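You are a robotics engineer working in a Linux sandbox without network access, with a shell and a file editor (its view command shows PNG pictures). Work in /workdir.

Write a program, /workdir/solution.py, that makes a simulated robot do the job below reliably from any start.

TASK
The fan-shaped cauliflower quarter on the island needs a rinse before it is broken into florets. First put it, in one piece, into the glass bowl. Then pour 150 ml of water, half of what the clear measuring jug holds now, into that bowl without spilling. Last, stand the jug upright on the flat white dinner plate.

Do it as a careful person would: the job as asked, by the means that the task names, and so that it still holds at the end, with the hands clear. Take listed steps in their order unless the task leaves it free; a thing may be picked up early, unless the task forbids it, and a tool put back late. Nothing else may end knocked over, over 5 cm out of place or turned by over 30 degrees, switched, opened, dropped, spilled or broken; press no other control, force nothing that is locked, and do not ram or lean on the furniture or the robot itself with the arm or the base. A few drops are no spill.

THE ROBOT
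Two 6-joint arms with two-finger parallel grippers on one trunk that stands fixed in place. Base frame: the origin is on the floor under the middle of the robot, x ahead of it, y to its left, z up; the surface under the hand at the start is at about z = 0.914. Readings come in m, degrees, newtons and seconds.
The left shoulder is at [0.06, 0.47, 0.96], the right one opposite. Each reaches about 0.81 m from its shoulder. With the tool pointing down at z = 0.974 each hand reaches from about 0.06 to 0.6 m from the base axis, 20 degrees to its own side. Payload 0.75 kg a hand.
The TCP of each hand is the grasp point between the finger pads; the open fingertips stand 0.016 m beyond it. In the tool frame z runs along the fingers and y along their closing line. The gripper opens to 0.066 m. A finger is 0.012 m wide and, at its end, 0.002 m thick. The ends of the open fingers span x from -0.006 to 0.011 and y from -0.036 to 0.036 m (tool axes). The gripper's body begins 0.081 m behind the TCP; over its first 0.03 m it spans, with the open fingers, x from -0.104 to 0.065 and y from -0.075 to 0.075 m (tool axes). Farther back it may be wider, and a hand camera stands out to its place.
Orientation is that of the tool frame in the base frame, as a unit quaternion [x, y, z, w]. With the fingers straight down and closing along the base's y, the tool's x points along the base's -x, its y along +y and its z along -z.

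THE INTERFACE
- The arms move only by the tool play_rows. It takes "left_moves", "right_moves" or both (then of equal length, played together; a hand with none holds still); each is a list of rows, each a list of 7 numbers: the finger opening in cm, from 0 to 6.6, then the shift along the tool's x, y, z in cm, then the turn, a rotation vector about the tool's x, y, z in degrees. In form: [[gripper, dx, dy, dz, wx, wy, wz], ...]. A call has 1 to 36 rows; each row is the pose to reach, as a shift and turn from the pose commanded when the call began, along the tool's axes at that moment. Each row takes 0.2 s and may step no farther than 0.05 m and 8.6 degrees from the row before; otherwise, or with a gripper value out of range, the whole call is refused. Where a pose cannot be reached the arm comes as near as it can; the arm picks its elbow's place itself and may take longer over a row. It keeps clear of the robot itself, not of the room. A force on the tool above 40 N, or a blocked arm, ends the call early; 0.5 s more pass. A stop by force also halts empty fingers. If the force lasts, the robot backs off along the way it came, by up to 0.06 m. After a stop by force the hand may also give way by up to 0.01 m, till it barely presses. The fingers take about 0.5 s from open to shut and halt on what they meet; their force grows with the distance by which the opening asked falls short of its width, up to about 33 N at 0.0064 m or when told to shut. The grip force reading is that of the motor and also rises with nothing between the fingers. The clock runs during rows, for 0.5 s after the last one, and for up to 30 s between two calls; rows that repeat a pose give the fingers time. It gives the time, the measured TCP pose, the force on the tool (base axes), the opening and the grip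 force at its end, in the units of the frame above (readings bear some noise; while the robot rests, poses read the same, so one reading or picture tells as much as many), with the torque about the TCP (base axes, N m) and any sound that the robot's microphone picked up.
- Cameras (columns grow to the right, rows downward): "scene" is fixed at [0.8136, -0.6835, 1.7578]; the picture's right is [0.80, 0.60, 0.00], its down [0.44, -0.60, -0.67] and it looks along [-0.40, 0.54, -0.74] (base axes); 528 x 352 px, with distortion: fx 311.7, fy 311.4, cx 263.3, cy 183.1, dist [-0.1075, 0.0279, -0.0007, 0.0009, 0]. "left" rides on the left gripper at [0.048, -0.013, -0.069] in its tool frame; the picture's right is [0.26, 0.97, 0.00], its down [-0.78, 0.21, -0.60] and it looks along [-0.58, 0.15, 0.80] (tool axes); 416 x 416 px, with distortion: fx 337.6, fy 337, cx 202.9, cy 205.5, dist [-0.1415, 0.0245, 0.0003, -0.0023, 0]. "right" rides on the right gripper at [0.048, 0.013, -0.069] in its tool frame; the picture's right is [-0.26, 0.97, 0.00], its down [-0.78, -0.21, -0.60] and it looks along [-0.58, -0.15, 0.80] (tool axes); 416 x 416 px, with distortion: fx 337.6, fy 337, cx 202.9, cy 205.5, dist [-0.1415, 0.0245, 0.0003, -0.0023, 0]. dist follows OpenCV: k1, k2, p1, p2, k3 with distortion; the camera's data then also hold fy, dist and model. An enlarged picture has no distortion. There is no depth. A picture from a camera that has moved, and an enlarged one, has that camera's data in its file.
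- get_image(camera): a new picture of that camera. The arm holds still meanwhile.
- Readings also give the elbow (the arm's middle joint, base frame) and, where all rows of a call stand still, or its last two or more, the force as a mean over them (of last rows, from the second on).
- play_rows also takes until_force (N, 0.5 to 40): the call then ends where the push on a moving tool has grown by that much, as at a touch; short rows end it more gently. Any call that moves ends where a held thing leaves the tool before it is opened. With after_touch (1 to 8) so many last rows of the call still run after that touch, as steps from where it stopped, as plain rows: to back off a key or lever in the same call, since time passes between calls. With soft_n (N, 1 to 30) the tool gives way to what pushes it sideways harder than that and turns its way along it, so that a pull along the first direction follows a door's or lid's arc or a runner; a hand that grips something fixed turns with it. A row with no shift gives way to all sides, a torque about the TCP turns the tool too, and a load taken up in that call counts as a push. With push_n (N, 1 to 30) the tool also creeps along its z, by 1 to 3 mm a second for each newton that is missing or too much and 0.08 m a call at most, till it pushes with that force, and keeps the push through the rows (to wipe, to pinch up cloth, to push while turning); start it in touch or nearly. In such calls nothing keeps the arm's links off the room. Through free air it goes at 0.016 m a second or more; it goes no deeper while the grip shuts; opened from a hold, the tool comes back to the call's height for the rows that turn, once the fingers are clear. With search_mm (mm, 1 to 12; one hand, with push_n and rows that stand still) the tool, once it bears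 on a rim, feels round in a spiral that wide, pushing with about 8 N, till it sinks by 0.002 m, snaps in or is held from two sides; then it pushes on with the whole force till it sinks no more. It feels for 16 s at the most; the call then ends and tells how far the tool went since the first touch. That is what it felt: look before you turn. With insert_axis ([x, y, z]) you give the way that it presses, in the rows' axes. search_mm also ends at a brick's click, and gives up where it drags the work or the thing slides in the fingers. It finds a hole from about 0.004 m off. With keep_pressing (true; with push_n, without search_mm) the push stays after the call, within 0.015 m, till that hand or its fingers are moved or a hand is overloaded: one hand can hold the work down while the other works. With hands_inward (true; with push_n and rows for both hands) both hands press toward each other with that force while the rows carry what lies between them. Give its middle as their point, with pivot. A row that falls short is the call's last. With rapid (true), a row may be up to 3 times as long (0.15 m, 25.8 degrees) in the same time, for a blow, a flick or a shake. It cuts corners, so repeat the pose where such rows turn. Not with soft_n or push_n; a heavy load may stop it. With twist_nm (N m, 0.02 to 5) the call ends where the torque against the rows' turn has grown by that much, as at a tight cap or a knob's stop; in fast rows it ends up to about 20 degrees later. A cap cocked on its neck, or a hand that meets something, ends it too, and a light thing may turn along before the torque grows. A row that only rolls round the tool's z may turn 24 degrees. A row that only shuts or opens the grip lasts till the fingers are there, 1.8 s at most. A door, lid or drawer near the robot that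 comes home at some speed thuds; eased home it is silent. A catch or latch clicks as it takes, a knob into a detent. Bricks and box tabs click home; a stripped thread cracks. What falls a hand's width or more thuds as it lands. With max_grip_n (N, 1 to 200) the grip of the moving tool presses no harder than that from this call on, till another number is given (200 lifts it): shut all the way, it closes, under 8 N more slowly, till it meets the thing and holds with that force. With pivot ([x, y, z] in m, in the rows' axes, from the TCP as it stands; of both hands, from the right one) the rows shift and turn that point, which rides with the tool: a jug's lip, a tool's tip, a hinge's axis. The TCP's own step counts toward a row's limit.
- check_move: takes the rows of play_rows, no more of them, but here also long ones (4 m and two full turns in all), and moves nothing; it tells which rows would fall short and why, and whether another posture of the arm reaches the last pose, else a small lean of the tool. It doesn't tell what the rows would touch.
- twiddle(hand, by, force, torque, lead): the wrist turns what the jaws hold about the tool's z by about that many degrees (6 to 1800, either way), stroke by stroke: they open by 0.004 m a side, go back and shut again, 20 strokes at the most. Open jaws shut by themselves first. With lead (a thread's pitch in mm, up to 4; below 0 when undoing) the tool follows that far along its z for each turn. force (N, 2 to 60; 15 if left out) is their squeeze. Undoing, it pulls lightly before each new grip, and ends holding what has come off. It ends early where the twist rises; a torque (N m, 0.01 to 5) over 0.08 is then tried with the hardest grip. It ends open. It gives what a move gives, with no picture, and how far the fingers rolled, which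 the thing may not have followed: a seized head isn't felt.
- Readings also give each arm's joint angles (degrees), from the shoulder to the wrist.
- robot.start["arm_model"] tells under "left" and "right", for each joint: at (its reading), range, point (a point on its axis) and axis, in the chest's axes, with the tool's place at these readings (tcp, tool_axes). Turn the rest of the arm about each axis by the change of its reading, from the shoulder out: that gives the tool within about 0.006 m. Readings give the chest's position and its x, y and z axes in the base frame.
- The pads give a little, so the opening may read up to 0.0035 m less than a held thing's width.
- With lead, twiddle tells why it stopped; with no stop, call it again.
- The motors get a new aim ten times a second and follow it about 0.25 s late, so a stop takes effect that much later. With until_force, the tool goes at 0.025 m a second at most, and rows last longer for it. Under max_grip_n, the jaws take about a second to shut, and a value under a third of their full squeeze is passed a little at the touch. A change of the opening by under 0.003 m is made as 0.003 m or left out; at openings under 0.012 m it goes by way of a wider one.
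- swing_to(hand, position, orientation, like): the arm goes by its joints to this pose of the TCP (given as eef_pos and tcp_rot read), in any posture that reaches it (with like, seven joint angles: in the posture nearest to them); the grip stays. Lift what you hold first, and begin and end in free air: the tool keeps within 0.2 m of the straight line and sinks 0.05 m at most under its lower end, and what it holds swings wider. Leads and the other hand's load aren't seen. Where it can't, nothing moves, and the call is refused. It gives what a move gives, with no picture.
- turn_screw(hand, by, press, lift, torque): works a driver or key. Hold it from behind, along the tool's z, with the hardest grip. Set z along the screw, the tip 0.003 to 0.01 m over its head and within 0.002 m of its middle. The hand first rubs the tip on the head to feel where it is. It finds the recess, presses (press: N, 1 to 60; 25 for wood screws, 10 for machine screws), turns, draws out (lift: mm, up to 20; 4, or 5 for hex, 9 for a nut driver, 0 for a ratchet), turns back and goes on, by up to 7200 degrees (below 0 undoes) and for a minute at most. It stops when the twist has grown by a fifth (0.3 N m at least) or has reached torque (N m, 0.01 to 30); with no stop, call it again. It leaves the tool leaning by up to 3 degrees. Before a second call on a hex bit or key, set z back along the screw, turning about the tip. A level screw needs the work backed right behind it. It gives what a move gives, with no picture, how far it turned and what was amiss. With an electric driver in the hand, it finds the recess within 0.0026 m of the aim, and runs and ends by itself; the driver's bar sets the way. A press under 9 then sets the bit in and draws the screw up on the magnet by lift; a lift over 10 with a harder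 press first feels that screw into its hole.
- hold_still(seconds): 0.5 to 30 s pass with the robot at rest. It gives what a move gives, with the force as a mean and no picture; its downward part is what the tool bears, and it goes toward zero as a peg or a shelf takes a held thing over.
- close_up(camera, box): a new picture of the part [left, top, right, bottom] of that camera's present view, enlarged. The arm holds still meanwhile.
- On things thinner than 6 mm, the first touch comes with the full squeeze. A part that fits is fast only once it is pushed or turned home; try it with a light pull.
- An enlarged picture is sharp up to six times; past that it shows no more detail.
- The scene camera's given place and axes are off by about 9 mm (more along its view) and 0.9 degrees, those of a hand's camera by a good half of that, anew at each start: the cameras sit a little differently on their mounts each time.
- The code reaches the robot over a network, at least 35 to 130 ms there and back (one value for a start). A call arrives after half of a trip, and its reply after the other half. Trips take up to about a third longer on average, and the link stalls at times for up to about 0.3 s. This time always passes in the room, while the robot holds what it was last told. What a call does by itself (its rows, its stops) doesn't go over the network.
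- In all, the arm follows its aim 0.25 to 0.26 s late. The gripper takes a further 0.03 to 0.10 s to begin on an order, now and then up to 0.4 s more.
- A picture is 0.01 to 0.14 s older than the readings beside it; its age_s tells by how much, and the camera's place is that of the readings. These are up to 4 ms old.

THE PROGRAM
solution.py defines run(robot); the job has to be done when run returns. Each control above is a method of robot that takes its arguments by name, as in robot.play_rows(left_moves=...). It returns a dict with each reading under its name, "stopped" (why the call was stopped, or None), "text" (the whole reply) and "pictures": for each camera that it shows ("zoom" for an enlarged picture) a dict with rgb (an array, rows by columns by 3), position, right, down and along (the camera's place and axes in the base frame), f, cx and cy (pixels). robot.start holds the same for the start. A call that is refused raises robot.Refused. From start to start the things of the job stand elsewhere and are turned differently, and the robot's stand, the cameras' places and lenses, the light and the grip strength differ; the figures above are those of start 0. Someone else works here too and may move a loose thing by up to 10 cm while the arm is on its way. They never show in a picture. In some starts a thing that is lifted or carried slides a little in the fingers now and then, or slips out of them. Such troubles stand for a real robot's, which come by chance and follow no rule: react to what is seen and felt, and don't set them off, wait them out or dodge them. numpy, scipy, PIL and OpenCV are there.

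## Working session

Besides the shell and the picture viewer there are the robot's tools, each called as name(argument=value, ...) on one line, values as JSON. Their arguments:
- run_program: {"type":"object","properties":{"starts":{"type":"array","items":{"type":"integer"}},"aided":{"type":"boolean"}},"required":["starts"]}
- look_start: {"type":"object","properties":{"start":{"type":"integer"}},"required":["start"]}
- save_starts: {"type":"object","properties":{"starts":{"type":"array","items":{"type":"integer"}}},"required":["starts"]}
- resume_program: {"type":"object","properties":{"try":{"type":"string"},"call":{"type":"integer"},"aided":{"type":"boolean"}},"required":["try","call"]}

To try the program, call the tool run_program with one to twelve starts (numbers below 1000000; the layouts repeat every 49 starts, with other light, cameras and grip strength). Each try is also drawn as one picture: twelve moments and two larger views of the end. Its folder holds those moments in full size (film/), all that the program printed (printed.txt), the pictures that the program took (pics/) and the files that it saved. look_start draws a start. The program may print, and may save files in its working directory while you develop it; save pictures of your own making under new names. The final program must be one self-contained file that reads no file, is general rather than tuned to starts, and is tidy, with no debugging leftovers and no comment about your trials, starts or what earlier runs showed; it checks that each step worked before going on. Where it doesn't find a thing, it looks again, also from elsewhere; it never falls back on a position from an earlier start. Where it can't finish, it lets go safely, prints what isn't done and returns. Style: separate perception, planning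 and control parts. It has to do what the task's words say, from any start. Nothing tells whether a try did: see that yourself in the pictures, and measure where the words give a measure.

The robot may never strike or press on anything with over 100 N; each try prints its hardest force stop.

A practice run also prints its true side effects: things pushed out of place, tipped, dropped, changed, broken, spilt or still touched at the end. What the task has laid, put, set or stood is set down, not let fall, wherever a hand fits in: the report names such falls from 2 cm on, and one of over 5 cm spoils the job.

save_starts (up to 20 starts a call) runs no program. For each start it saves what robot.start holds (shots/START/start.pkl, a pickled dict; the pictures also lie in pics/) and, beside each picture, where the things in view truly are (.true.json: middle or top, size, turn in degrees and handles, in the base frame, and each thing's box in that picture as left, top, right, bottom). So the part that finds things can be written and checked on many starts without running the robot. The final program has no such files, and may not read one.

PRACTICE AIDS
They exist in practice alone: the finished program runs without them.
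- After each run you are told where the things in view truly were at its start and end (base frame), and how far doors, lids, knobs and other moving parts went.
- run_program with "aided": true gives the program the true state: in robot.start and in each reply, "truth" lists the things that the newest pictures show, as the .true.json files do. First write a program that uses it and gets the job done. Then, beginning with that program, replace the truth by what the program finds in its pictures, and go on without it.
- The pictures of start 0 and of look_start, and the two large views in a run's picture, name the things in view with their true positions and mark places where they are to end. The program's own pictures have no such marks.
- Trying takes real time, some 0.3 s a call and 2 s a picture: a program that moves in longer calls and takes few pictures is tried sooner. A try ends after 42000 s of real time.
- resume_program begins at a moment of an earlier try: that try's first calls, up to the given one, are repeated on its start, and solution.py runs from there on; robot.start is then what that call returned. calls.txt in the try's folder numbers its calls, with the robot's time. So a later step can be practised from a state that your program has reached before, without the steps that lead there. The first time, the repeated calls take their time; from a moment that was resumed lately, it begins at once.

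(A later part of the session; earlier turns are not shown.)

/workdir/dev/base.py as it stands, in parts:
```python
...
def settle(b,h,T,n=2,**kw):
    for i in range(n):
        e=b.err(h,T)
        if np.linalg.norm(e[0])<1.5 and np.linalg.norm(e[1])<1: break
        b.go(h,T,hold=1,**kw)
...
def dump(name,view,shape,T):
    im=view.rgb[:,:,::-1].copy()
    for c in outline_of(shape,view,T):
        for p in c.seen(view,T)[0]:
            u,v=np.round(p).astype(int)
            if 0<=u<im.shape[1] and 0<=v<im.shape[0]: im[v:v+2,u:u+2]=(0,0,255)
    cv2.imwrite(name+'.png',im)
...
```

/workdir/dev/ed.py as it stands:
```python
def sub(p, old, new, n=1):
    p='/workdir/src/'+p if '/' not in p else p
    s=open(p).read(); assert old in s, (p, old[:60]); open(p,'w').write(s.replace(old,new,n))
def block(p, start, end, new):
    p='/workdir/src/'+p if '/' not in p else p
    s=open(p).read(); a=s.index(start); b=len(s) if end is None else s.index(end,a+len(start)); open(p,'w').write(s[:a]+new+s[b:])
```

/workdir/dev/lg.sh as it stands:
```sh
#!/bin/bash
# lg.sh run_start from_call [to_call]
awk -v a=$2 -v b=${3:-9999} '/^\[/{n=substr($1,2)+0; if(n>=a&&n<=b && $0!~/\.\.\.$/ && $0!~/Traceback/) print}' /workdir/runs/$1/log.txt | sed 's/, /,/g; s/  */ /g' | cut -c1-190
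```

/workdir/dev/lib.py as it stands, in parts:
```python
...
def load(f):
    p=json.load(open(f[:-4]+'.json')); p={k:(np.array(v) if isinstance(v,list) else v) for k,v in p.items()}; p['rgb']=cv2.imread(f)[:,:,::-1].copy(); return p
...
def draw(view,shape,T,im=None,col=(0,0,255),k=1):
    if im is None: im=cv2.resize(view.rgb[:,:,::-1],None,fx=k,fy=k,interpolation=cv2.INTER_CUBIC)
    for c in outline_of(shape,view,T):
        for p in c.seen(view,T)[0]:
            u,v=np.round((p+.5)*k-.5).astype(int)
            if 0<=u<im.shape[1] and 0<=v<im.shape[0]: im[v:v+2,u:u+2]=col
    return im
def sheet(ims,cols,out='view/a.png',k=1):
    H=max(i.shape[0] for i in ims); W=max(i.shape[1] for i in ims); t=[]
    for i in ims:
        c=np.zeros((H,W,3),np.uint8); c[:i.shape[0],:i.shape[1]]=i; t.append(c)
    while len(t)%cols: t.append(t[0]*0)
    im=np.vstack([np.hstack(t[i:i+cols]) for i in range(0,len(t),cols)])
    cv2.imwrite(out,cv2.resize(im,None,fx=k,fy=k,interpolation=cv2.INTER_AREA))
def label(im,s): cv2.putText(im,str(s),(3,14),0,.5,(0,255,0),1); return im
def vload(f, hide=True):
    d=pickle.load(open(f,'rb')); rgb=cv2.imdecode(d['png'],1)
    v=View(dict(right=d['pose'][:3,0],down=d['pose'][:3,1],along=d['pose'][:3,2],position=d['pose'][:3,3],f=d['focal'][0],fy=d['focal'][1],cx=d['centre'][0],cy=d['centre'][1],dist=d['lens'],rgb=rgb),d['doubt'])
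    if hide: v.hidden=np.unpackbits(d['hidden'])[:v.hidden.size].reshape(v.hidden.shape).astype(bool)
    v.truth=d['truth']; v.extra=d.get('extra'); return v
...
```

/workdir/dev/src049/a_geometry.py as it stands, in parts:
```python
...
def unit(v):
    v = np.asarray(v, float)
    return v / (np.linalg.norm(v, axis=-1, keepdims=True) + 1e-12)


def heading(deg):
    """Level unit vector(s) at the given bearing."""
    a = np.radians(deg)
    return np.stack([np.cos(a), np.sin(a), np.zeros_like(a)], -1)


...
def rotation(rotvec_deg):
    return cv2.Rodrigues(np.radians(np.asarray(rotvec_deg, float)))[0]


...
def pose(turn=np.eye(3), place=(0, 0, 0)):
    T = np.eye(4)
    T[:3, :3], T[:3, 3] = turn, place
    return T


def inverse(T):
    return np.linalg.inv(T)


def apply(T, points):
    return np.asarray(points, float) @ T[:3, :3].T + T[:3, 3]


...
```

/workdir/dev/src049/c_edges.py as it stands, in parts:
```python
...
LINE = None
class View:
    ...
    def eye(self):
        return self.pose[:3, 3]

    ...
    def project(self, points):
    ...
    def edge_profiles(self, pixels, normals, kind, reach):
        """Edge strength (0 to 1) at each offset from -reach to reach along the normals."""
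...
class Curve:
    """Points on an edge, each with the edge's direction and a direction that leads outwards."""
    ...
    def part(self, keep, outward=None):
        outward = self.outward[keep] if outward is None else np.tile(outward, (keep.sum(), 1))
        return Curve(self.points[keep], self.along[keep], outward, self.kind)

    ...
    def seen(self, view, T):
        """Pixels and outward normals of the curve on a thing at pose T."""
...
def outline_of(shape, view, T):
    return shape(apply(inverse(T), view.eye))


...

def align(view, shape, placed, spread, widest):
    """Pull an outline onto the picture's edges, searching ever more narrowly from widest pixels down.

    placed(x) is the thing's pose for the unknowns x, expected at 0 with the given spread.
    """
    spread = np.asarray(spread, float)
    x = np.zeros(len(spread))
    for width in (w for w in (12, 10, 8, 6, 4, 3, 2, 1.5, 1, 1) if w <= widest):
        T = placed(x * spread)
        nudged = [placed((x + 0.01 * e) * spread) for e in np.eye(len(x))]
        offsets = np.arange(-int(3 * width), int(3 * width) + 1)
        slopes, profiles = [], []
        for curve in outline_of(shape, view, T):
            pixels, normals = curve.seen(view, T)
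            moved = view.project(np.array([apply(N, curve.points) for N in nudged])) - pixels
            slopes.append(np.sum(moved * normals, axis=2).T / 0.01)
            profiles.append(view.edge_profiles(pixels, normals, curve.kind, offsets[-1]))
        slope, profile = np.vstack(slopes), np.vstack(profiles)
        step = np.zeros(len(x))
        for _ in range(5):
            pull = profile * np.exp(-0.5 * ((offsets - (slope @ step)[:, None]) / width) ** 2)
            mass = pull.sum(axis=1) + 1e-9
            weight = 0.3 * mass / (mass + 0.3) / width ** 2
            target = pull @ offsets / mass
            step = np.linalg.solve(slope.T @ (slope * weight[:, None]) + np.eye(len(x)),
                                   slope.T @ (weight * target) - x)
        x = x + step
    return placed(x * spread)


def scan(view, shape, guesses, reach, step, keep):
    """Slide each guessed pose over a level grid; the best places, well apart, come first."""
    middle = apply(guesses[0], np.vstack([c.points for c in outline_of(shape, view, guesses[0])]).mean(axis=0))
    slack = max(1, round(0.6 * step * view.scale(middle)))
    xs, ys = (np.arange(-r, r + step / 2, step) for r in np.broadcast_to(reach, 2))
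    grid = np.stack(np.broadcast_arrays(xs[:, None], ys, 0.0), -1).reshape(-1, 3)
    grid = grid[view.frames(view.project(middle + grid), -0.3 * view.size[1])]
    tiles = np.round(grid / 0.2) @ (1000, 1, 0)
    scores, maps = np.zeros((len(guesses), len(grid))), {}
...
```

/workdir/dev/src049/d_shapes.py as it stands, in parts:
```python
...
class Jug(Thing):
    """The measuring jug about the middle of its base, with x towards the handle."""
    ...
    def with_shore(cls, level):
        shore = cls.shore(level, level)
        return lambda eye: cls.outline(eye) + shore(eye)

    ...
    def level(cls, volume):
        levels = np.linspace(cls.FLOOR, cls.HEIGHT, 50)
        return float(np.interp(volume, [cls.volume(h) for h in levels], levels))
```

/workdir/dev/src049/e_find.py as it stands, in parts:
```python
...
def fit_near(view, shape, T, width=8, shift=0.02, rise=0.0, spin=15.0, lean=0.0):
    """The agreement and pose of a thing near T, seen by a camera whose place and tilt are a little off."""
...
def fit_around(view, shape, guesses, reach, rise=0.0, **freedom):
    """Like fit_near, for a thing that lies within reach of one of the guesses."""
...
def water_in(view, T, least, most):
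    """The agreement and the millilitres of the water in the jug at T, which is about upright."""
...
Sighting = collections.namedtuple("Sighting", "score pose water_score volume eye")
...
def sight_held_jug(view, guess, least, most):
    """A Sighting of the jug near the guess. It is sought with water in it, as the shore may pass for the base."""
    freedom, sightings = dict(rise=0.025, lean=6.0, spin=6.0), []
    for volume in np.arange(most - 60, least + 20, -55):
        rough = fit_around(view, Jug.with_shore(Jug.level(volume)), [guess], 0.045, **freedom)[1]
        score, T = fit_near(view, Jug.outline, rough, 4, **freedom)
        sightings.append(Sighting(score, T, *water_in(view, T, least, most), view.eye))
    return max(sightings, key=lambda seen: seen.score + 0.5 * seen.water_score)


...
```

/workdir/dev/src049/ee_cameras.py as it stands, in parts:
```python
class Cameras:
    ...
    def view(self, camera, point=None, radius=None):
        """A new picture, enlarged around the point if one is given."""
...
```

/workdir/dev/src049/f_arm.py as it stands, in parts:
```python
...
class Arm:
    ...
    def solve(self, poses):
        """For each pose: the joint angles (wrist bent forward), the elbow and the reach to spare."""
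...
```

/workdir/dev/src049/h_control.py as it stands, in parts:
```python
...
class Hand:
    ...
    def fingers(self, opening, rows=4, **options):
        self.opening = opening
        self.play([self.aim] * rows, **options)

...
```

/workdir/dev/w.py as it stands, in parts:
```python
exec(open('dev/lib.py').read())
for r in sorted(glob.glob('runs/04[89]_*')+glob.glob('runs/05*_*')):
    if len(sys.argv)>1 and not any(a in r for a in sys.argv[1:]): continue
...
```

View /workdir/view/a.png

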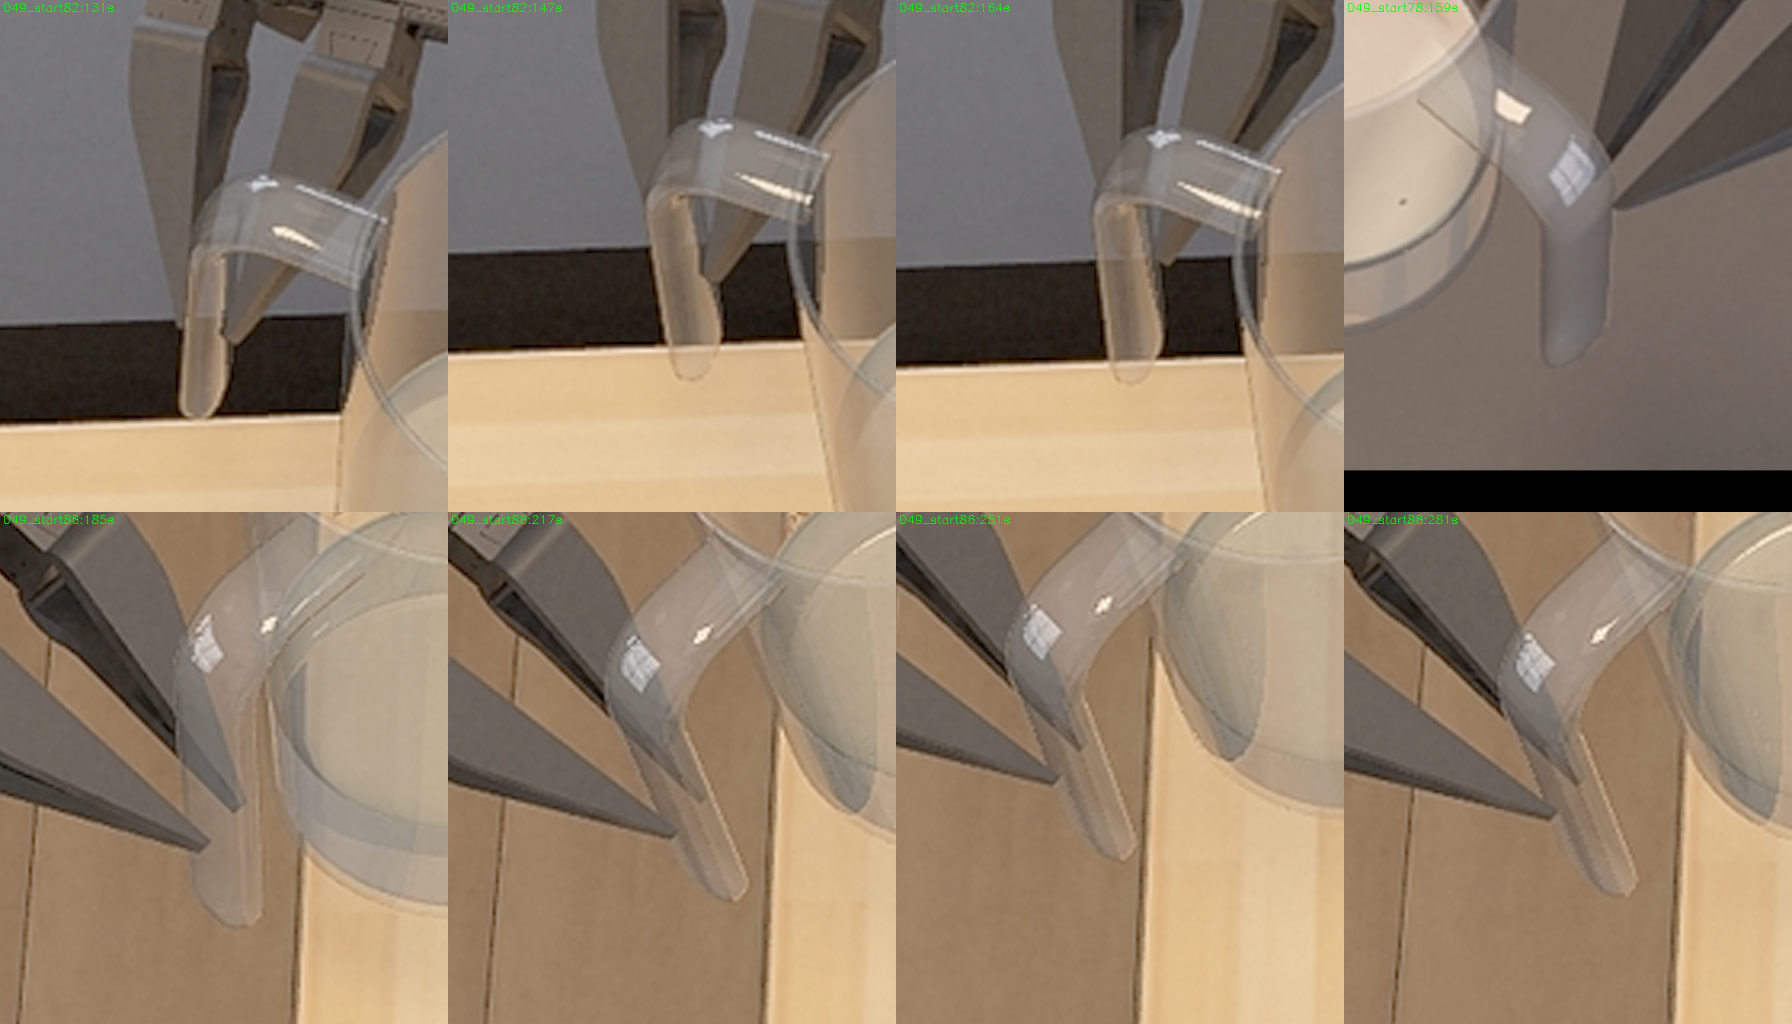

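```bash
cd /workdir; cat dev/mk_res.py dev/x11.py; dev/lg.sh 048_start64 150 260 | grep -v " fit \| > \|level" | cut -c1-150
```

```text
# python3 dev/mk_res.py body.py run:call ...  -> dev/res.py with hand states for resuming
exec(open('dev/lib.py').read())
S={}
for x in sys.argv[2:]:
    r,n=x.split(':'); D=data(r); i=next(i for i,d in enumerate(D) if d['n']==int(n)); d=D[i]
    t=float(d['text'].split('time:')[1].split('\n')[0])
    S[t]=dict(side=d['side'],aim=d['aim'].tolist(),goal=d['goal'].tolist(),trail=d['trail'].tolist(),held=d['held'],next=[e['goal'].tolist() for e in D[i+1:i+4]])
s=shot(0); am={'arm_model':s['arm_model'],'chest position':s['chest position']}
open('dev/res.py','w').write(f"_AM={am!r}\n_ST={S!r}\n"+'''
def _hand(robot):
    link=Link(robot)
    for k,v in _AM.items(): link.readings.setdefault(k,v)
    s=_ST[min(_ST,key=lambda t:abs(t-link.readings['time']))]
    h=Hand(link,s['side']); h.opening=0; h.aim,h.goal,h.trail=(np.array(s[k]) for k in('aim','goal','trail')); h.load(0 if s['held'] else Hand.JUG_TRAIL)
    class Sp: holder=h; hands={s['side']:h}
    _S['space']=Sp; _S['truth']=robot.start.get('truth')
    return link,h,[np.array(T) for T in s['next']]
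'''+open(sys.argv[1]).read())
def run(robot):
    _S['truth'] = robot.start.get('truth')
    try: _exp(robot)
    except Exception: L(_tb.format_exc()); print(_tb.format_exc()[-200:])
VARIANTS=[('pad',30,.066,3,30,0),('deepT',30,.066,3,30,.02),('deep',30,.066,3,0,.02),('p45',45,.06,3,0,0.002)]; CYCLES=26
_rec=[]
def _exp(robot):
    sp=Workspace(robot); sp.survey()
    for name,pitch,z,splay,pre,extra in VARIANTS:
        Grip.PITCH,Grip.SPLAY,Grip.ON_HANDLE,Grip.FEELING_DROP=pitch,splay,np.array([Jug.HANDLE,0,z]),0
        job=JugJob(sp)
        for _ in range(6):
            try:
                job.last_rest=sp.locate(Jug); job.take(job.plan())
                if job.grip.carries: break
                job.turn(job.plan_onward())
            except Setback as e: print('sb',str(e)[:30]); job.recover()
        else: return
        h,J=job.hand,job.last_rest
        if extra: job.width_at(job.grip.away(h.goal,-extra)); job.held=inverse(J)@h.goal
        G=job.held; out=[f'{name} {h.side[0]} g{h.reading("grip_force"):.0f} w{h.width*1000:.1f}']; last=[None]; r0=[None]
        sp.cameras.view(h.side)
        def note(tag='',force=False):
            t=tr('jug'); E=h.pose@inverse(G); r=(apply(inverse(E),t[0])-(.012,0,.072))*1000*(1,np.sign(G[1,2]),1)
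            if r0[0] is None: r0[0]=r
            _rec.append((name,tag,sp.link.readings['time'],h.width,t[2]-tilt_of(E),wrap(t[1]-yaw_of(E))*np.sign(G[1,2]),r-r0[0],t)); _pk.dump(_rec,open('rec.pkl','wb'))
            if force: out.append(f"{tag}:{h.width*1000:.1f} t{t[2]} "+','.join(f'{x:.0f}' for x in r-r0[0]))
        def at(a,dz,dy=0.,yaw=0.): 
            T=turned(J,-J[:3,1]*a,apply(J,(-Jug.FOOT,0,0))); T=shifted(T,Z*dz+J[:3,1]*dy); return turned(T,Z*yaw,T[:3,3])@G
        note(); more=0.
        try:
            h.load(Hand.JUG_TRAIL)
            if pre: h.follow([at(a,.002) for a in np.arange(2,pre+1,2)],step=.007)
            h.follow([at(pre or -4,.04)],step=.007,rest=2); h.trim(1); note('up',True)
            for c in range(CYCLES):
                more=max(0,-_rec[-1][6][2]/1000-.008)
                for dz,dy,yaw in ((.055,0,0),(.055,.015,5),(.04,-.015,-5),(.04,0,0)):
                    h.follow([at(pre or -4,dz+more,dy,yaw)],step=.008,turn=3,rest=0); note(c)
            note('end',True); sp.cameras.view(h.side); h.follow([at(pre or -4,.008+more)],step=.005,rest=0)
            if pre: h.follow([at(a,.004+more) for a in np.arange(pre,-1,-2)],step=.007)
            h.unload(); h.follow([at(0,more-.004)],step=.004,turn=1,rest=3); job.let_go()
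        except Setback as e: note('LOST' if h.width<.003 else str(e)[:30],True); job.recover()
        print(' | '.join(out))
        if tr('jug')[2]>20: return
[151] width 0.0097 at [343,-40,986] None
[157] width 0.0097 at [347,-32,990] None
[157] take ok t=238 w=0.0097 g=27.1 err=[3,-2,3] F=4 q=[47.0,23.0,91.0,74.0,43.0,-97.0] None
[160] lift ok t=243 w=0.0097 g=26.9 err=[1,0,1] F=3 q=[48.0,18.0,87.0,64.0,44.0,-87.0] None
[161] plan left handle 180 [0.311,0.214,0.966] yaw 180 tilt 0.0 h 0.07
[164] carry ok t=252 w=0.0101 g=27.2 err=[-1,0,0] F=5 q=[30.0,-35.0,145.0,69.0,50.0,-98.0] None
[172] water 317 goal 156
[172] REL 0.68 slid -0 chg [0.1,-0.4,-0.3] shift [-13,8] w 0.0101
[172] left 317 goal 156 next 64.5
[179] still None
[181] tilt ok t=282 w=0.0097 g=26.6 err=[-1,0,0] F=6 q=[30.0,-39.0,148.0,68.0,50.0,-96.0] None
[189] water 224 goal 156
[189] REL 0.63 slid 1 chg [0.2,0.6,0.1] shift [1,-1] w 0.0097
[189] left 224 goal 156 next 67.3
[194] still None
[196] tilt ok t=315 w=0.0097 g=27.6 err=[-1,-1,1] F=13 q=[31.0,-38.0,147.0,67.0,50.0,-95.0] None
[204] water 181 goal 156
[204] REL 0.63 slid 1 chg [0.2,0.7,-0.3] shift [1,-1] w 0.0097
[204] left 181 goal 156 next 68.3
[209] still None
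[211] tilt ok t=346 w=0.0094 g=26.7 err=[-1,0,-1] F=6 q=[31.0,-38.0,147.0,67.0,49.0,-95.0] None
[219] water 171 goal 156
[219] REL 0.64 slid 6 chg [-1.9,0.5,-2.1] shift [-2,8] w 0.0094
[219] left 171 goal 156 next 69.1
[224] still None
[225] tilt ok t=376 w=0.0086 g=27.7 err=[0,0,1] F=11 q=[28.0,-40.0,146.0,66.0,52.0,-94.0] None
[233] water 168 goal 156
[233] REL 0.69 slid 37 chg [-4.7,-3.6,-0.5] shift [9,-9] w 0.0086
[233] step SETBACK the jug has slid in the fingers and needs a new hold
[240] let_go ok t=408 None
[242] recover ok t=410 True None
[242] done ok t=410 False None
[248] water 124 goal 156
[249] water 122 goal 156
[249] plan right handle None [0.465,-0.265,0.922] yaw 165 tilt 0.0 h 0.07
[253] plan right handle None [0.469,-0.284,0.922] yaw 165 tilt 0.0 h 0.07
[258] close_in ok t=425 w=0.0659 g=0.1 err=[-1,0,0] F=7 q=[44.0,-5.0,131.0,91.0,24.0,-105.0] None
```

```bash
cd /workdir; cat > dev/t_held.py <<'E'
exec(open('dev/lib.py').read())
import re,time,os
from multiprocessing import Pool
def cases(pat):
    for r in sorted(glob.glob(pat)):
        log=open(r+'/log.txt').read().split('\n'); ev=[]
        for i,l in enumerate(log):
            m=re.match(r'\[(\d+)\]\s+level (\w+) (\S+) (\S+) (\d+) ml',l)
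            if m: ev.append(('held',m[2],float(m[3]),float(m[4]),int(m[5])))
            elif re.match(r'\[\d+\] tilt \.\.\.',l): ev.append(('tilt',))
            elif (m:=re.match(r'\[\d+\]\s+water (\d+) goal',l)) and 'level' not in log[i-1]: ev.append(('table',int(m[1])))
        yield r[5:],ev
def get(r,t):
    v=vload(f'runs/{r}/v{t}.pkl'); f=pickle.load(open(sorted(glob.glob(f'runs/{r}/f{t}_*.pkl'))[-1],'rb')); v.pose=f[3]; v.doubt=(0.,.3)
    return v,f
def work(a):
    v,f=get(*a); t0=time.process_time(); s=sight_held_jug(v,f[1],*f[4]); return a,(s,time.process_time()-t0,f[1],f[2])
if __name__=='__main__':
    C=[c for p in sys.argv[2:] for c in cases(f'runs/{p}*')]
    jobs=[(r,e[1]) for r,ev in C for k,e in enumerate(ev) if e[0]=='held' and not(k and ev[k-1][0]=='held' and ev[k-1][1][-1]==e[1][-1] and k>1 and 0)]
    with Pool(2) as p: R=dict(p.map(work,jobs))
    pickle.dump({k:(tuple(v[0]),)+v[1:] for k,v in R.items()},open(f'/tmp/held_{sys.argv[1]}.pkl','wb'))
    for r,ev in C:
        o=[]
        for e in ev:
            if e[0]=='tilt': o.append('/')
            elif e[0]=='table':
                if not o or o[-1][0]!='t': o.append(f't{e[1]}')
            else:
                s=R[r,e[1]][0]; ch=abs(s.volume-e[4])>6 or abs(s.score-e[2])>.035
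                o.append(f"{'' if e[1][-1]=='s' else 'o'}{s.volume:.0f}"+(f"({e[4]},{e[2]:.2f}>{s.score:.2f})" if ch else ''))
        print(r[-2:],*o)
    print('time',np.mean([v[1] for v in R.values()]))
E
export OMP_NUM_THREADS=1 OPENBLAS_NUM_THREADS=1; time python3 dev/t_held.py old 048 049
```

```text
61 t303 187 t293 178 t290 263 260 / 70 o202 205 / 177 175 / 158 o154 158 o153 / 146 145 134 t140
62 t303 300 o303 325 o303 / 279 o252 253 / 225 o179 222 o179 / 157 156 143 t143
64 t305 318 317 / 224 224 / 181 180 / 171 172 / 167 169 t124 91 t122
65 t298 309 o305 309 o322 / 220 221 / 183 182 / 153 152 132 t152
66 t294 315 314 / 202 203 / 168 167 / 153 152 / 141 146 150 t148
67 t300 307 306 / 232 230 / 175 176 / 160 161 / 142 142 140 t139
68 t304 299 303 / 257 257 / 211 211 / 178 180 / 159 150 152 162 t160
70 t296 306 314 o309 / 260 o263 246 o262 / 193 193 / 164 168 / 153 155 / 139 140 144 t146
71 t297 303 304 / 253 253 / 173 174 / 166 165 / 142 142 157 t151
75 t301 313 317 / 223 224 / 177 176 / 162 154 151 153 t153
76 t303 288 287 / 190 192 / 173 173 / 159 160
77 t307 374 t308 310 314 / 297 297 / 211 193 195 / 167 165 159 t170
78 t296 300 303
79 t305 301 o306 302 o306 / 286 285 / 203 203 / 172 171 / 154 154 156 t167
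80 t307 314 311 / 236 233 / 177 179 / 159 159 138 t154
82 t294 308 309 / 282 282 / 168 170 /
83 t303 298 298 / 214 213 / 161 159 150 t154
84 t301 307 310 o299 t300 301 302 / 227 226 / 168 169 / 170 o137 142 o137 140 o137 130 t145
85 t304 308 307 / 206 208 / 181 180 / 165 167 / 154 156 183 t153
86 t300 313 310 / 303 301 / 233 235 / 171 174 / 171 175 / 179 180 / 126 128 79 t79
87 t296 300 294 o306 / 249 250 / 178 183 / 153 o179 152 o182 141 t148
88 t307 300 299 / 236 234 / 174 174 / 156 156 140 t157
89 t305 312 184 o305 / 246 246 / 182 181 / 158 153 147 t140
91 t307 301 300 / 236 235 / 176 o53 180 o184 / 155 154 152 t154
time 1.1450474674448665
real	2m33.800s
user	5m0.260s
sys	0m3.256s
```

```bash
cd /workdir; cat > /tmp/e.py <<'E'
exec(open('dev/ed.py').read())
sub('src/e_find.py','''    """A Sighting of the jug near the guess. It is sought with water in it, as the shore may pass for the base."""
    freedom, sightings = dict(rise=0.025, lean=6.0, spin=6.0), []
    for volume in np.arange(most - 60, least + 20, -55):
        rough = fit_around(view, Jug.with_shore(Jug.level(volume)), [guess], 0.045, **freedom)[1]
        score, T = fit_near(view, Jug.outline, rough, 4, **freedom)
        sightings.append(Sighting(score, T, *water_in(view, T, least, most), view.eye))
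    return max(sightings, key=lambda seen: seen.score + 0.5 * seen.water_score)
''','''    """A Sighting of the jug near the guess, from which it may lean away in the fingers.

    It is first sought with water in it, as the shore may pass for the base.
    """
    freedom = dict(rise=0.025, lean=6.0, spin=6.0)

    def sighting(start, width):
        score, T = fit_near(view, Jug.outline, start, width, **freedom)
        return Sighting(score, T, *water_in(view, T, least, most), view.eye)

    def quality(seen):
        return seen.score + 0.5 * seen.water_score

    best = max((sighting(fit_around(view, Jug.with_shore(Jug.level(volume)), [guess], 0.045, **freedom)[1], 4)
                for volume in np.arange(most - 60, least + 20, -55)), key=quality)
    base = pose(guess[:3, :3], best.pose[:3, 3])
    leans = [(0, 0, 0)] + list(6 * heading(np.arange(0, 360, 60)))
    return max([best] + [sighting(base @ pose(rotation(lean)), 6) for lean in leans], key=quality)
''')
E
cat dev/ed.py; python3 /tmp/e.py; export OMP_NUM_THREADS=1 OPENBLAS_NUM_THREADS=1; time python3 dev/t_held.py ms 048 049
```

```text
def sub(p, old, new, n=1):
    p='/workdir/src/'+p if '/' not in p else p
    s=open(p).read(); assert old in s, (p, old[:60]); open(p,'w').write(s.replace(old,new,n))
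def block(p, start, end, new):
    p='/workdir/src/'+p if '/' not in p else p
    s=open(p).read(); a=s.index(start); b=len(s) if end is None else s.index(end,a+len(start)); open(p,'w').write(s[:a]+new+s[b:])
61 t303 242(187,0.56>0.50) t293 179 t290 263 260 / 71 o202 205 / 177 175 / 158 o153 159 o153 / 147 145 133 t140
62 t303 300 o303 326 o304 / 279 o250 253 / 225 o179 222 o180 / 156 156 171(143,0.67>0.67) t143
64 t305 318 317 / 224 224 / 182 180 / 171 172 / 167 170 t124 91 t122
65 t298 309(309,0.59>0.67) o305 308(309,0.60>0.66) o322 / 219(220,0.63>0.68) 221 / 181(183,0.63>0.68) 182 / 152 152 132 t152
66 t294 315(315,0.64>0.69) 313(314,0.64>0.68) / 202 203 / 168 167 / 153 151 / 148(141,0.65>0.67) 146 144 t148
67 t300 305 306(306,0.71>0.76) / 230 230 / 177 178 / 160 161 / 142 142 140 t139
68 t304 307(299,0.69>0.71) 309(303,0.69>0.71) / 258 257 / 211 211 / 178 181 / 168(159,0.70>0.71) 150 147(152,0.70>0.74) 162 t160
70 t296 307(306,0.63>0.70) 304(314,0.61>0.70) o309 / 261 o263 249 o262 / 193 195 / 165(164,0.68>0.72) 163 / 153(153,0.67>0.71) 153 / 143(139,0.67>0.72) 142 173(144,0.62>0.69) t146
71 t297 303 304 / 253 253 / 172 174 / 166 165 / 142 142 154 t151
75 t301 314 317 / 223 222 / 176 176 / 162 154 147 153 t153
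76 t303 288 287 / 190 192 / 173 173 / 159 160
77 t307 361(374,0.41>0.43) t308 307(310,0.63>0.70) 306(314,0.62>0.70) / 297 297 / 210(211,0.63>0.70) 209(193,0.64>0.69) 210(195,0.62>0.69) / 179(167,0.63>0.71) 179(165,0.64>0.70) 159 t170
78 t296 302 304
79 t305 299(301,0.58>0.64) o306 299(302,0.58>0.65) o306 / 286 285 / 202(203,0.64>0.71) 202(203,0.68>0.72) / 171(172,0.67>0.72) 171(171,0.67>0.73) / 153 154 157 t167
80 t307 314 318(311,0.69>0.71) / 233 234 / 177 179 / 160 158 139 t154
82 t294 308 308 / 283 282 / 168 169 /
83 t303 298 296 / 214 213 / 161 159 150 t154
84 t301 307 310 o300 t300 296 301(302,0.65>0.69) / 227 226 / 168 169 / 170 o137 140 o137 139 o137 129 t145
85 t304 307 309 / 207 208 / 180 182 / 167 167 / 154 156 188(183,0.66>0.73) t153
86 t300 310(313,0.64>0.71) 310 / 303 301 / 233 235 / 170(171,0.67>0.74) 174(174,0.65>0.73) / 166(171,0.63>0.70) 165(175,0.63>0.70) / 138(179,0.61>0.73) 138(180,0.62>0.72) / 126 128 76 t79
87 t296 299 290 o306 / 249 250 / 178 183 / 153 o179 153 o181 140 t148
88 t307 300 299 / 236 237 / 174 174 / 155 156 141 t157
89 t305 312 241(184,0.50>0.44) o333(305,0.51>0.54) / 241 246 / 182 179 / 159 153 147 t140
91 t307 301 300 / 236 235 / 162(176,0.57>0.65) o75(53,0.54>0.45) 179(180,0.56>0.64) o184 / 155 154 152 t154
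time 1.498493668855513
real	3m22.279s
user	6m32.765s
sys	0m3.976s
```

```bash
cd /workdir; grep -h "level\|water " runs/048_start64/log.txt | tail -9; cat > dev/s2.py <<'E'
exec(open('dev/lib.py').read())
ims=[]
for a in sys.argv[1:]:
    r,t=a.split(':'); v=vload(f'runs/{r}/v{t}.pkl'); f=pickle.load(open(sorted(glob.glob(f'runs/{r}/f{t}_*.pkl'))[-1],'rb'))
    T=f[2][1]
    if f[0]=='held': v.pose=f[3]; v.doubt=(0,.3); s=sight_held_jug(v,f[1],*f[4]); T,vol=s.pose,s.volume
    else: vol=water_in(v,T,70,360)[1]
    k=3; c=v.project(apply(T,Z*0.05)); x0,y0=np.maximum((c-(100,115)).astype(int),0)
    raw=cv2.resize(v.rgb[:,:,::-1],None,fx=k,fy=k,interpolation=cv2.INTER_CUBIC); ov=draw(v,Jug.with_shore(Jug.level(vol)),T,k=k)
    for im in (raw,ov): ims.append(label(im[y0*k:(y0+220)*k,x0*k:(x0+200)*k].copy(),f'{a} {vol:.0f}'))
sheet(ims,4,k=0.8)
E
python3 dev/s2.py 048_start64:204s 048_start64:219s 048_start64:233s 048_start64:248s
```

```text
[219]   level 219s 0.71 0.84 172 ml
[219]   water 171 goal 156
[229]   level 229s 0.71 0.62 167 ml
[233]   level 233s 0.71 0.60 169 ml
[233]   water 168 goal 156
[248]   water 124 goal 156
[249]   water 122 goal 156
[282]   level 282s 0.63 0.87 91 ml
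[294]   water 122 goal 156
```

View /workdir/view/a.png

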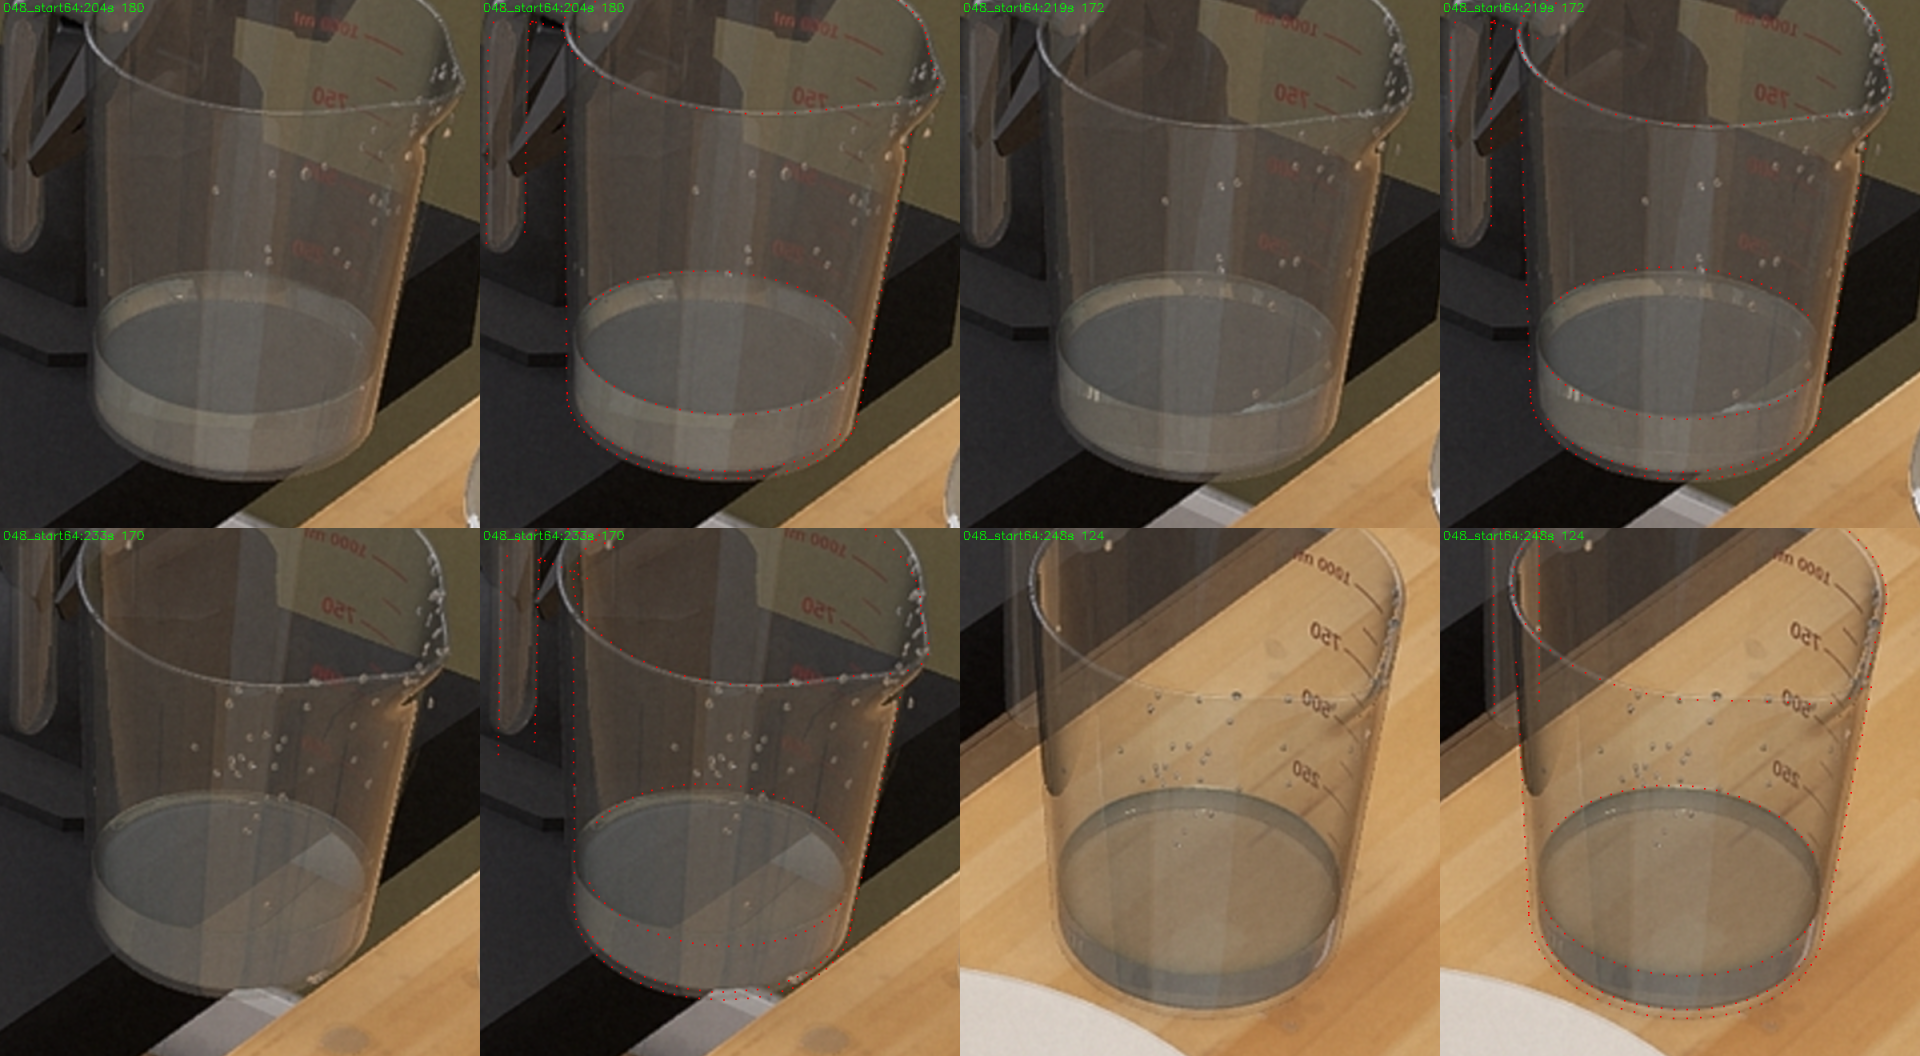

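```bash
cd /workdir; cat > /tmp/e.py <<'E'
exec(open('dev/ed.py').read())
block('src/c_edges.py','def align(view','def scan(','''def settle(view, parts, spread, widest):
    """The unknowns x that pull outlines onto the picture's edges, sought ever more narrowly from widest pixels down.

    Each part is a shape and a function that gives its pose for x, which is expected at 0 with the given spread.
    """
    spread = np.asarray(spread, float)
    x = np.zeros(len(spread))
    for width in (w for w in (12, 10, 8, 6, 4, 3, 2, 1.5, 1, 1) if w <= widest):
        offsets = np.arange(-int(3 * width), int(3 * width) + 1)
        slopes, profiles = [], []
        for shape, placed in parts:
            T = placed(x * spread)
            nudged = [placed((x + 0.01 * e) * spread) for e in np.eye(len(x))]
            for curve in outline_of(shape, view, T):
                pixels, normals = curve.seen(view, T)
                moved = view.project(np.array([apply(N, curve.points) for N in nudged])) - pixels
                slopes.append(np.sum(moved * normals, axis=2).T / 0.01)
                profiles.append(view.edge_profiles(pixels, normals, curve.kind, offsets[-1]))
        slope, profile = np.vstack(slopes), np.vstack(profiles)
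        step = np.zeros(len(x))
        for _ in range(5):
            pull = profile * np.exp(-0.5 * ((offsets - (slope @ step)[:, None]) / width) ** 2)
            mass = pull.sum(axis=1) + 1e-9
            weight = 0.3 * mass / (mass + 0.3) / width ** 2
            target = pull @ offsets / mass
            step = np.linalg.solve(slope.T @ (slope * weight[:, None]) + np.eye(len(x)),
                                   slope.T @ (weight * target) - x)
        x = x + step
    return x * spread


def align(view, shape, placed, spread, widest):
    """The pose placed(x) at which one shape's outline settles on the picture's edges."""
    return placed(settle(view, [(shape, placed)], spread, widest))


''')
E
python3 /tmp/e.py; cat > /tmp/t.py <<'E'
exec(open('dev/lib.py').read())
import re
# table pictures: profile of edges along the far wall below the far shore
rows=[];ims=[]
for r in sorted(glob.glob('runs/04[89]_*')):
    log=open(r+'/log.txt').read().split('\n'); got=[]
    for i,l in enumerate(log):
        if re.match(r'\[\d+\]\s+water (\d+) goal',l) and 'fit' in log[i-1]: got.append(log[i-1].split()[2])
    for t in got[:1]+got[-1:]:
        v=vload(f'{r}/v{t}.pkl'); T=pickle.load(open(sorted(glob.glob(f'{r}/f{t}_*.pkl'))[-1],'rb'))[2][1]
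        sc,vol=water_in(v,T,70,360); h=Jug.level(vol); eye=apply(inverse(T),v.eye); u=unit(eye*(1,1,0)); el=np.degrees(np.arctan2(eye[2],np.hypot(*eye[:2])+.05))
        i=np.radians(90-el); k=np.tan(np.arcsin(np.sin(i)/1.333))/np.tan(i)
        def prof(sign,zs,rad):
            o=[]
            for z in zs:
                ring=Curve.ring(rad(z),z,LINE,120); c=ring.part(sign*ring.outward@u>.7); o.append(v.edge_profiles(*c.seen(v,T),LINE,0).mean())
            return np.array(o)
        zs=np.arange(-.008,.05,.00025); rad=lambda z:.049+.042*z
        far=prof(-1,zs,rad); near=prof(1,zs,rad)
        pk=lambda p:[f'{zs[j]*1000:.1f}:{p[j]:.1f}' for j in range(1,len(p)-1) if p[j]==p[max(0,j-4):j+5].max() and p[j]>.35 and zs[j]<h+.005]
        print(r[-2:],t,f'{vol:.0f} h{h*1000:.1f} el{el:.0f} k{k:.2f} pred {(h-k*(h-.0024))*1000:.1f}','far',*pk(far),'near',*pk(near))
E
python3 /tmp/t.py
```

```text
61 080s 303 h41.3 el45 k0.63 pred 16.9 far 12.3:0.7 15.0:0.4 40.8:0.8 42.0:0.9 near -0.2:0.7 2.0:0.7 26.3:0.4 41.5:0.4
61 386s 140 h20.7 el37 k0.56 pred 10.4 far 9.3:0.7 10.8:0.7 20.5:0.9 near -4.5:0.4 1.8:0.9 12.8:0.5 20.5:0.7
62 076s 303 h41.3 el42 k0.60 pred 17.9 far 14.5:0.6 16.3:0.7 40.3:0.9 near 0.8:0.6 2.8:0.9 18.3:0.4 41.8:0.6
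62 280s 143 h21.1 el47 k0.64 pred 9.1 far 6.8:0.7 21.3:0.8 near -6.2:0.5 -0.2:0.7 3.3:0.6 6.0:0.4 22.3:0.6
64 079s 305 h41.5 el40 k0.59 pred 18.6 far 17.0:0.7 40.0:0.9 near -3.2:0.4 0.8:0.7 2.8:0.9 15.5:0.5 41.8:0.6
64 294s 122 h18.4 el47 k0.64 pred 8.1 far 5.5:0.8 7.3:0.6 16.8:0.9 18.5:0.7 near -5.2:0.4 0.8:0.9 3.3:0.8 19.0:0.7
65 066s 298 h40.7 el54 k0.68 pred 14.8 far 8.0:0.7 40.5:0.8 near 0.3:0.9 2.8:0.9 37.8:0.4 40.5:0.7 42.5:0.5
65 291s 152 h22.2 el48 k0.64 pred 9.5 far 7.5:0.7 9.3:0.5 21.3:0.9 23.0:0.8 near -4.0:0.4 1.8:1.0 4.0:1.0 22.3:0.9
66 072s 294 h40.1 el61 k0.70 pred 13.6 far 7.5:0.6 10.5:0.6 38.5:0.8 41.8:0.7 near 2.3:0.9 39.3:0.7 42.3:0.6
66 349s 148 h21.8 el56 k0.68 pred 8.5 far 6.0:0.8 7.8:0.7 19.8:0.8 21.8:0.8 near -6.7:0.6 0.8:0.8 3.8:0.8 21.8:0.6
67 074s 300 h40.9 el41 k0.60 pred 17.9 far 14.5:0.7 40.5:0.9 near 0.5:0.9 2.3:0.9 16.5:0.4 41.3:0.7
67 300s 139 h20.6 el34 k0.53 pred 10.9 far 9.0:0.6 20.0:0.9 21.5:0.8 near -4.7:0.6 0.3:0.9 1.8:1.0 6.0:0.5 20.8:0.8
68 083s 304 h41.4 el48 k0.64 pred 16.3 far 12.5:0.8 14.5:0.5 40.3:0.9 near 0.5:0.9 2.8:0.9 26.8:0.5 41.5:0.7
68 288s 160 h23.3 el39 k0.58 pred 11.1 far 8.8:0.6 23.3:0.9 near -5.5:0.6 -0.2:0.9 1.5:1.0 6.5:0.5 23.8:0.8
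70 081s 296 h40.3 el60 k0.70 pred 13.7 far 5.8:0.5 8.8:0.6 10.8:0.6 38.5:0.7 40.0:0.7 41.8:0.8 near -5.5:0.5 -1.0:0.4 2.8:0.8 40.0:0.7 41.8:0.7
70 340s 146 h21.5 el54 k0.68 pred 8.5 far 4.8:0.8 6.5:0.6 19.3:0.9 21.3:0.8 near -6.5:0.5 1.0:1.0 3.8:1.0 21.0:0.6 22.8:0.6
71 077s 296 h40.5 el55 k0.68 pred 14.5 far 11.3:0.8 13.0:0.6 40.3:0.9 near -6.7:0.5 -5.0:0.5 0.3:0.7 3.0:0.9 36.3:0.4 38.3:0.6 41.5:0.5
71 294s 151 h22.1 el61 k0.71 pred 8.2 far 2.8:0.6 5.0:0.6 7.3:0.6 20.5:0.9 22.5:0.8 near 0.3:0.9 3.5:0.9
75 072s 301 h41.0 el49 k0.65 pred 15.9 far 11.5:0.6 13.0:0.5 39.8:0.8 42.0:0.8 near 0.3:0.9 2.8:0.8 28.3:0.4 39.3:0.5 41.3:0.8
75 251s 153 h22.3 el42 k0.60 pred 10.3 far 8.3:0.8 10.0:0.8 21.8:0.9 near -5.0:0.5 0.3:1.0 2.3:1.0 16.3:0.5 22.8:0.7
76 086s 303 h41.3 el41 k0.60 pred 18.0 far 0.8:0.4 15.5:0.7 40.5:0.9 near -2.5:0.5 2.8:0.9 4.5:0.8 18.0:0.4 42.0:0.9
76 157s 302 h41.2 el42 k0.60 pred 17.8 far 15.3:0.8 17.0:0.8 40.8:0.9 near 2.8:0.7 4.3:0.8 18.8:0.4 42.3:0.9
77 073s 307 h41.7 el52 k0.67 pred 15.5 far 12.0:0.7 13.8:0.7 39.8:0.9 42.3:0.7 near -6.0:0.6 -4.2:0.5 0.8:0.9 3.3:0.9 31.5:0.4 42.0:0.7
77 409s 170 h24.5 el59 k0.70 pred 9.0 far 2.8:0.5 5.3:0.5 7.3:0.6 22.8:1.0 25.0:0.9 near 0.0:0.8 2.8:0.9 25.8:0.5
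78 072s 296 h40.4 el52 k0.66 pred 15.1 far 8.5:0.7 39.0:0.7 40.5:0.7 near -0.2:0.9 2.0:0.7 31.3:0.4 40.0:0.7
78 122s 302 h41.1 el50 k0.66 pred 15.7 far 10.5:0.7 39.5:0.7 43.0:0.5 near 0.3:0.9 2.3:0.8 40.5:0.6
79 083s 305 h41.4 el40 k0.59 pred 18.6 far 17.3:0.8 40.3:0.9 near -3.2:0.5 0.8:0.8 2.8:0.9 15.3:0.5 41.5:0.7
79 330s 167 h24.2 el48 k0.65 pred 10.1 far 6.5:0.8 8.3:0.7 22.3:0.9 23.8:0.9 28.8:0.4 near -5.5:0.4 1.0:1.0 3.3:1.0 24.5:0.7
80 070s 307 h41.7 el51 k0.66 pred 15.7 far 11.8:0.7 14.3:0.6 39.8:1.0 42.3:0.6 near -6.2:0.4 0.3:0.8 3.0:0.9 27.8:0.4 41.5:0.7
80 295s 154 h22.5 el59 k0.70 pred 8.5 far 7.5:0.7 21.5:0.9 23.5:0.9 near -7.8:0.4 1.0:0.8 4.0:0.9
82 073s 294 h40.1 el59 k0.70 pred 13.8 far 8.8:0.9 11.0:0.6 39.0:0.9 41.5:0.7 near 3.0:0.8 6.5:0.4 39.5:0.5 42.5:0.5
82 098s 293 h40.0 el60 k0.70 pred 13.7 far 7.8:0.8 10.0:0.7 38.3:0.8 40.8:0.7 near 2.5:0.9 39.8:0.5 42.5:0.6
83 074s 303 h41.3 el43 k0.61 pred 17.5 far 14.0:0.6 16.0:0.7 40.0:0.8 near 0.5:0.8 2.5:0.9 20.5:0.4 41.5:0.6
83 294s 154 h22.5 el47 k0.64 pred 9.6 far 6.8:0.7 22.5:0.8 near -7.0:0.4 -0.7:0.7 2.3:0.6 5.3:0.4 20.5:0.5 23.3:0.4 25.5:0.4
84 069s 301 h41.1 el46 k0.63 pred 16.5 far 12.8:0.8 40.5:0.9 42.3:0.7 near 0.0:0.9 2.3:0.9 24.3:0.4 41.3:0.7
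84 373s 145 h21.3 el37 k0.57 pred 10.6 far 9.8:0.7 19.5:0.9 near -3.7:0.6 1.3:1.0 3.0:1.0 15.8:0.4 21.3:0.8
85 068s 304 h41.3 el38 k0.58 pred 18.9 far 16.3:0.7 18.0:0.7 41.8:0.7 near -3.2:0.4 0.5:0.8 2.3:0.9 13.3:0.5 41.0:0.7
85 221s 153 h22.3 el32 k0.52 pred 12.0 far 11.5:0.6 22.0:0.9 23.5:0.8 near 2.5:1.0 22.5:0.7
86 088s 301 h41.0 el59 k0.70 pred 14.1 far 9.8:0.9 12.0:0.6 40.3:0.9 42.5:0.6 near -7.8:0.7 -5.2:0.8 0.5:0.6 3.3:0.8 38.0:0.4 41.8:0.9
86 351s 79 h12.8 el70 k0.73 pred 5.2 far -6.7:0.8 5.3:0.9 14.3:1.0 near 8.5:0.5 14.3:0.7
87 081s 296 h40.4 el49 k0.65 pred 15.6 far 12.5:0.6 14.0:0.6 39.5:0.8 near -7.5:0.4 -0.7:0.6 1.8:0.9 27.5:0.5 39.8:0.7 41.0:0.7
87 311s 148 h21.7 el54 k0.68 pred 8.7 far 3.8:0.6 5.5:0.6 20.5:0.9 23.3:0.8 near 2.5:0.8 5.0:0.7 21.5:0.7 23.8:0.7
88 071s 307 h41.8 el47 k0.64 pred 16.6 far 13.3:0.6 15.0:0.8 40.0:0.8 42.3:0.6 near -4.0:0.5 0.3:0.8 2.8:0.9 41.3:0.8
88 242s 157 h22.9 el55 k0.68 pred 8.9 far 5.3:0.7 7.3:0.6 21.3:0.9 24.0:0.7 near -7.0:0.5 0.3:0.7 3.3:0.7 22.8:0.5
89 070s 305 h41.5 el49 k0.65 pred 16.1 far 10.0:0.6 40.5:0.8 near -0.2:0.9 2.0:0.9 28.0:0.5 30.8:0.4 41.5:0.7
89 249s 140 h20.7 el42 k0.60 pred 9.7 far 8.3:0.7 10.0:0.6 21.3:0.9 near -4.5:0.4 0.8:1.0 2.8:1.0 18.0:0.5 19.3:0.4 22.0:0.5
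91 075s 307 h41.7 el48 k0.64 pred 16.5 far 12.3:0.8 14.5:0.4 40.0:0.9 42.0:0.7 near 0.5:0.9 2.5:0.8 41.5:0.7
91 308s 154 h22.5 el41 k0.59 pred 10.6 far 8.8:0.7 10.5:0.6 22.3:0.8 23.5:0.9 near -5.5:0.6 -0.2:1.0 1.5:1.0 13.5:0.6 21.8:0.7
```

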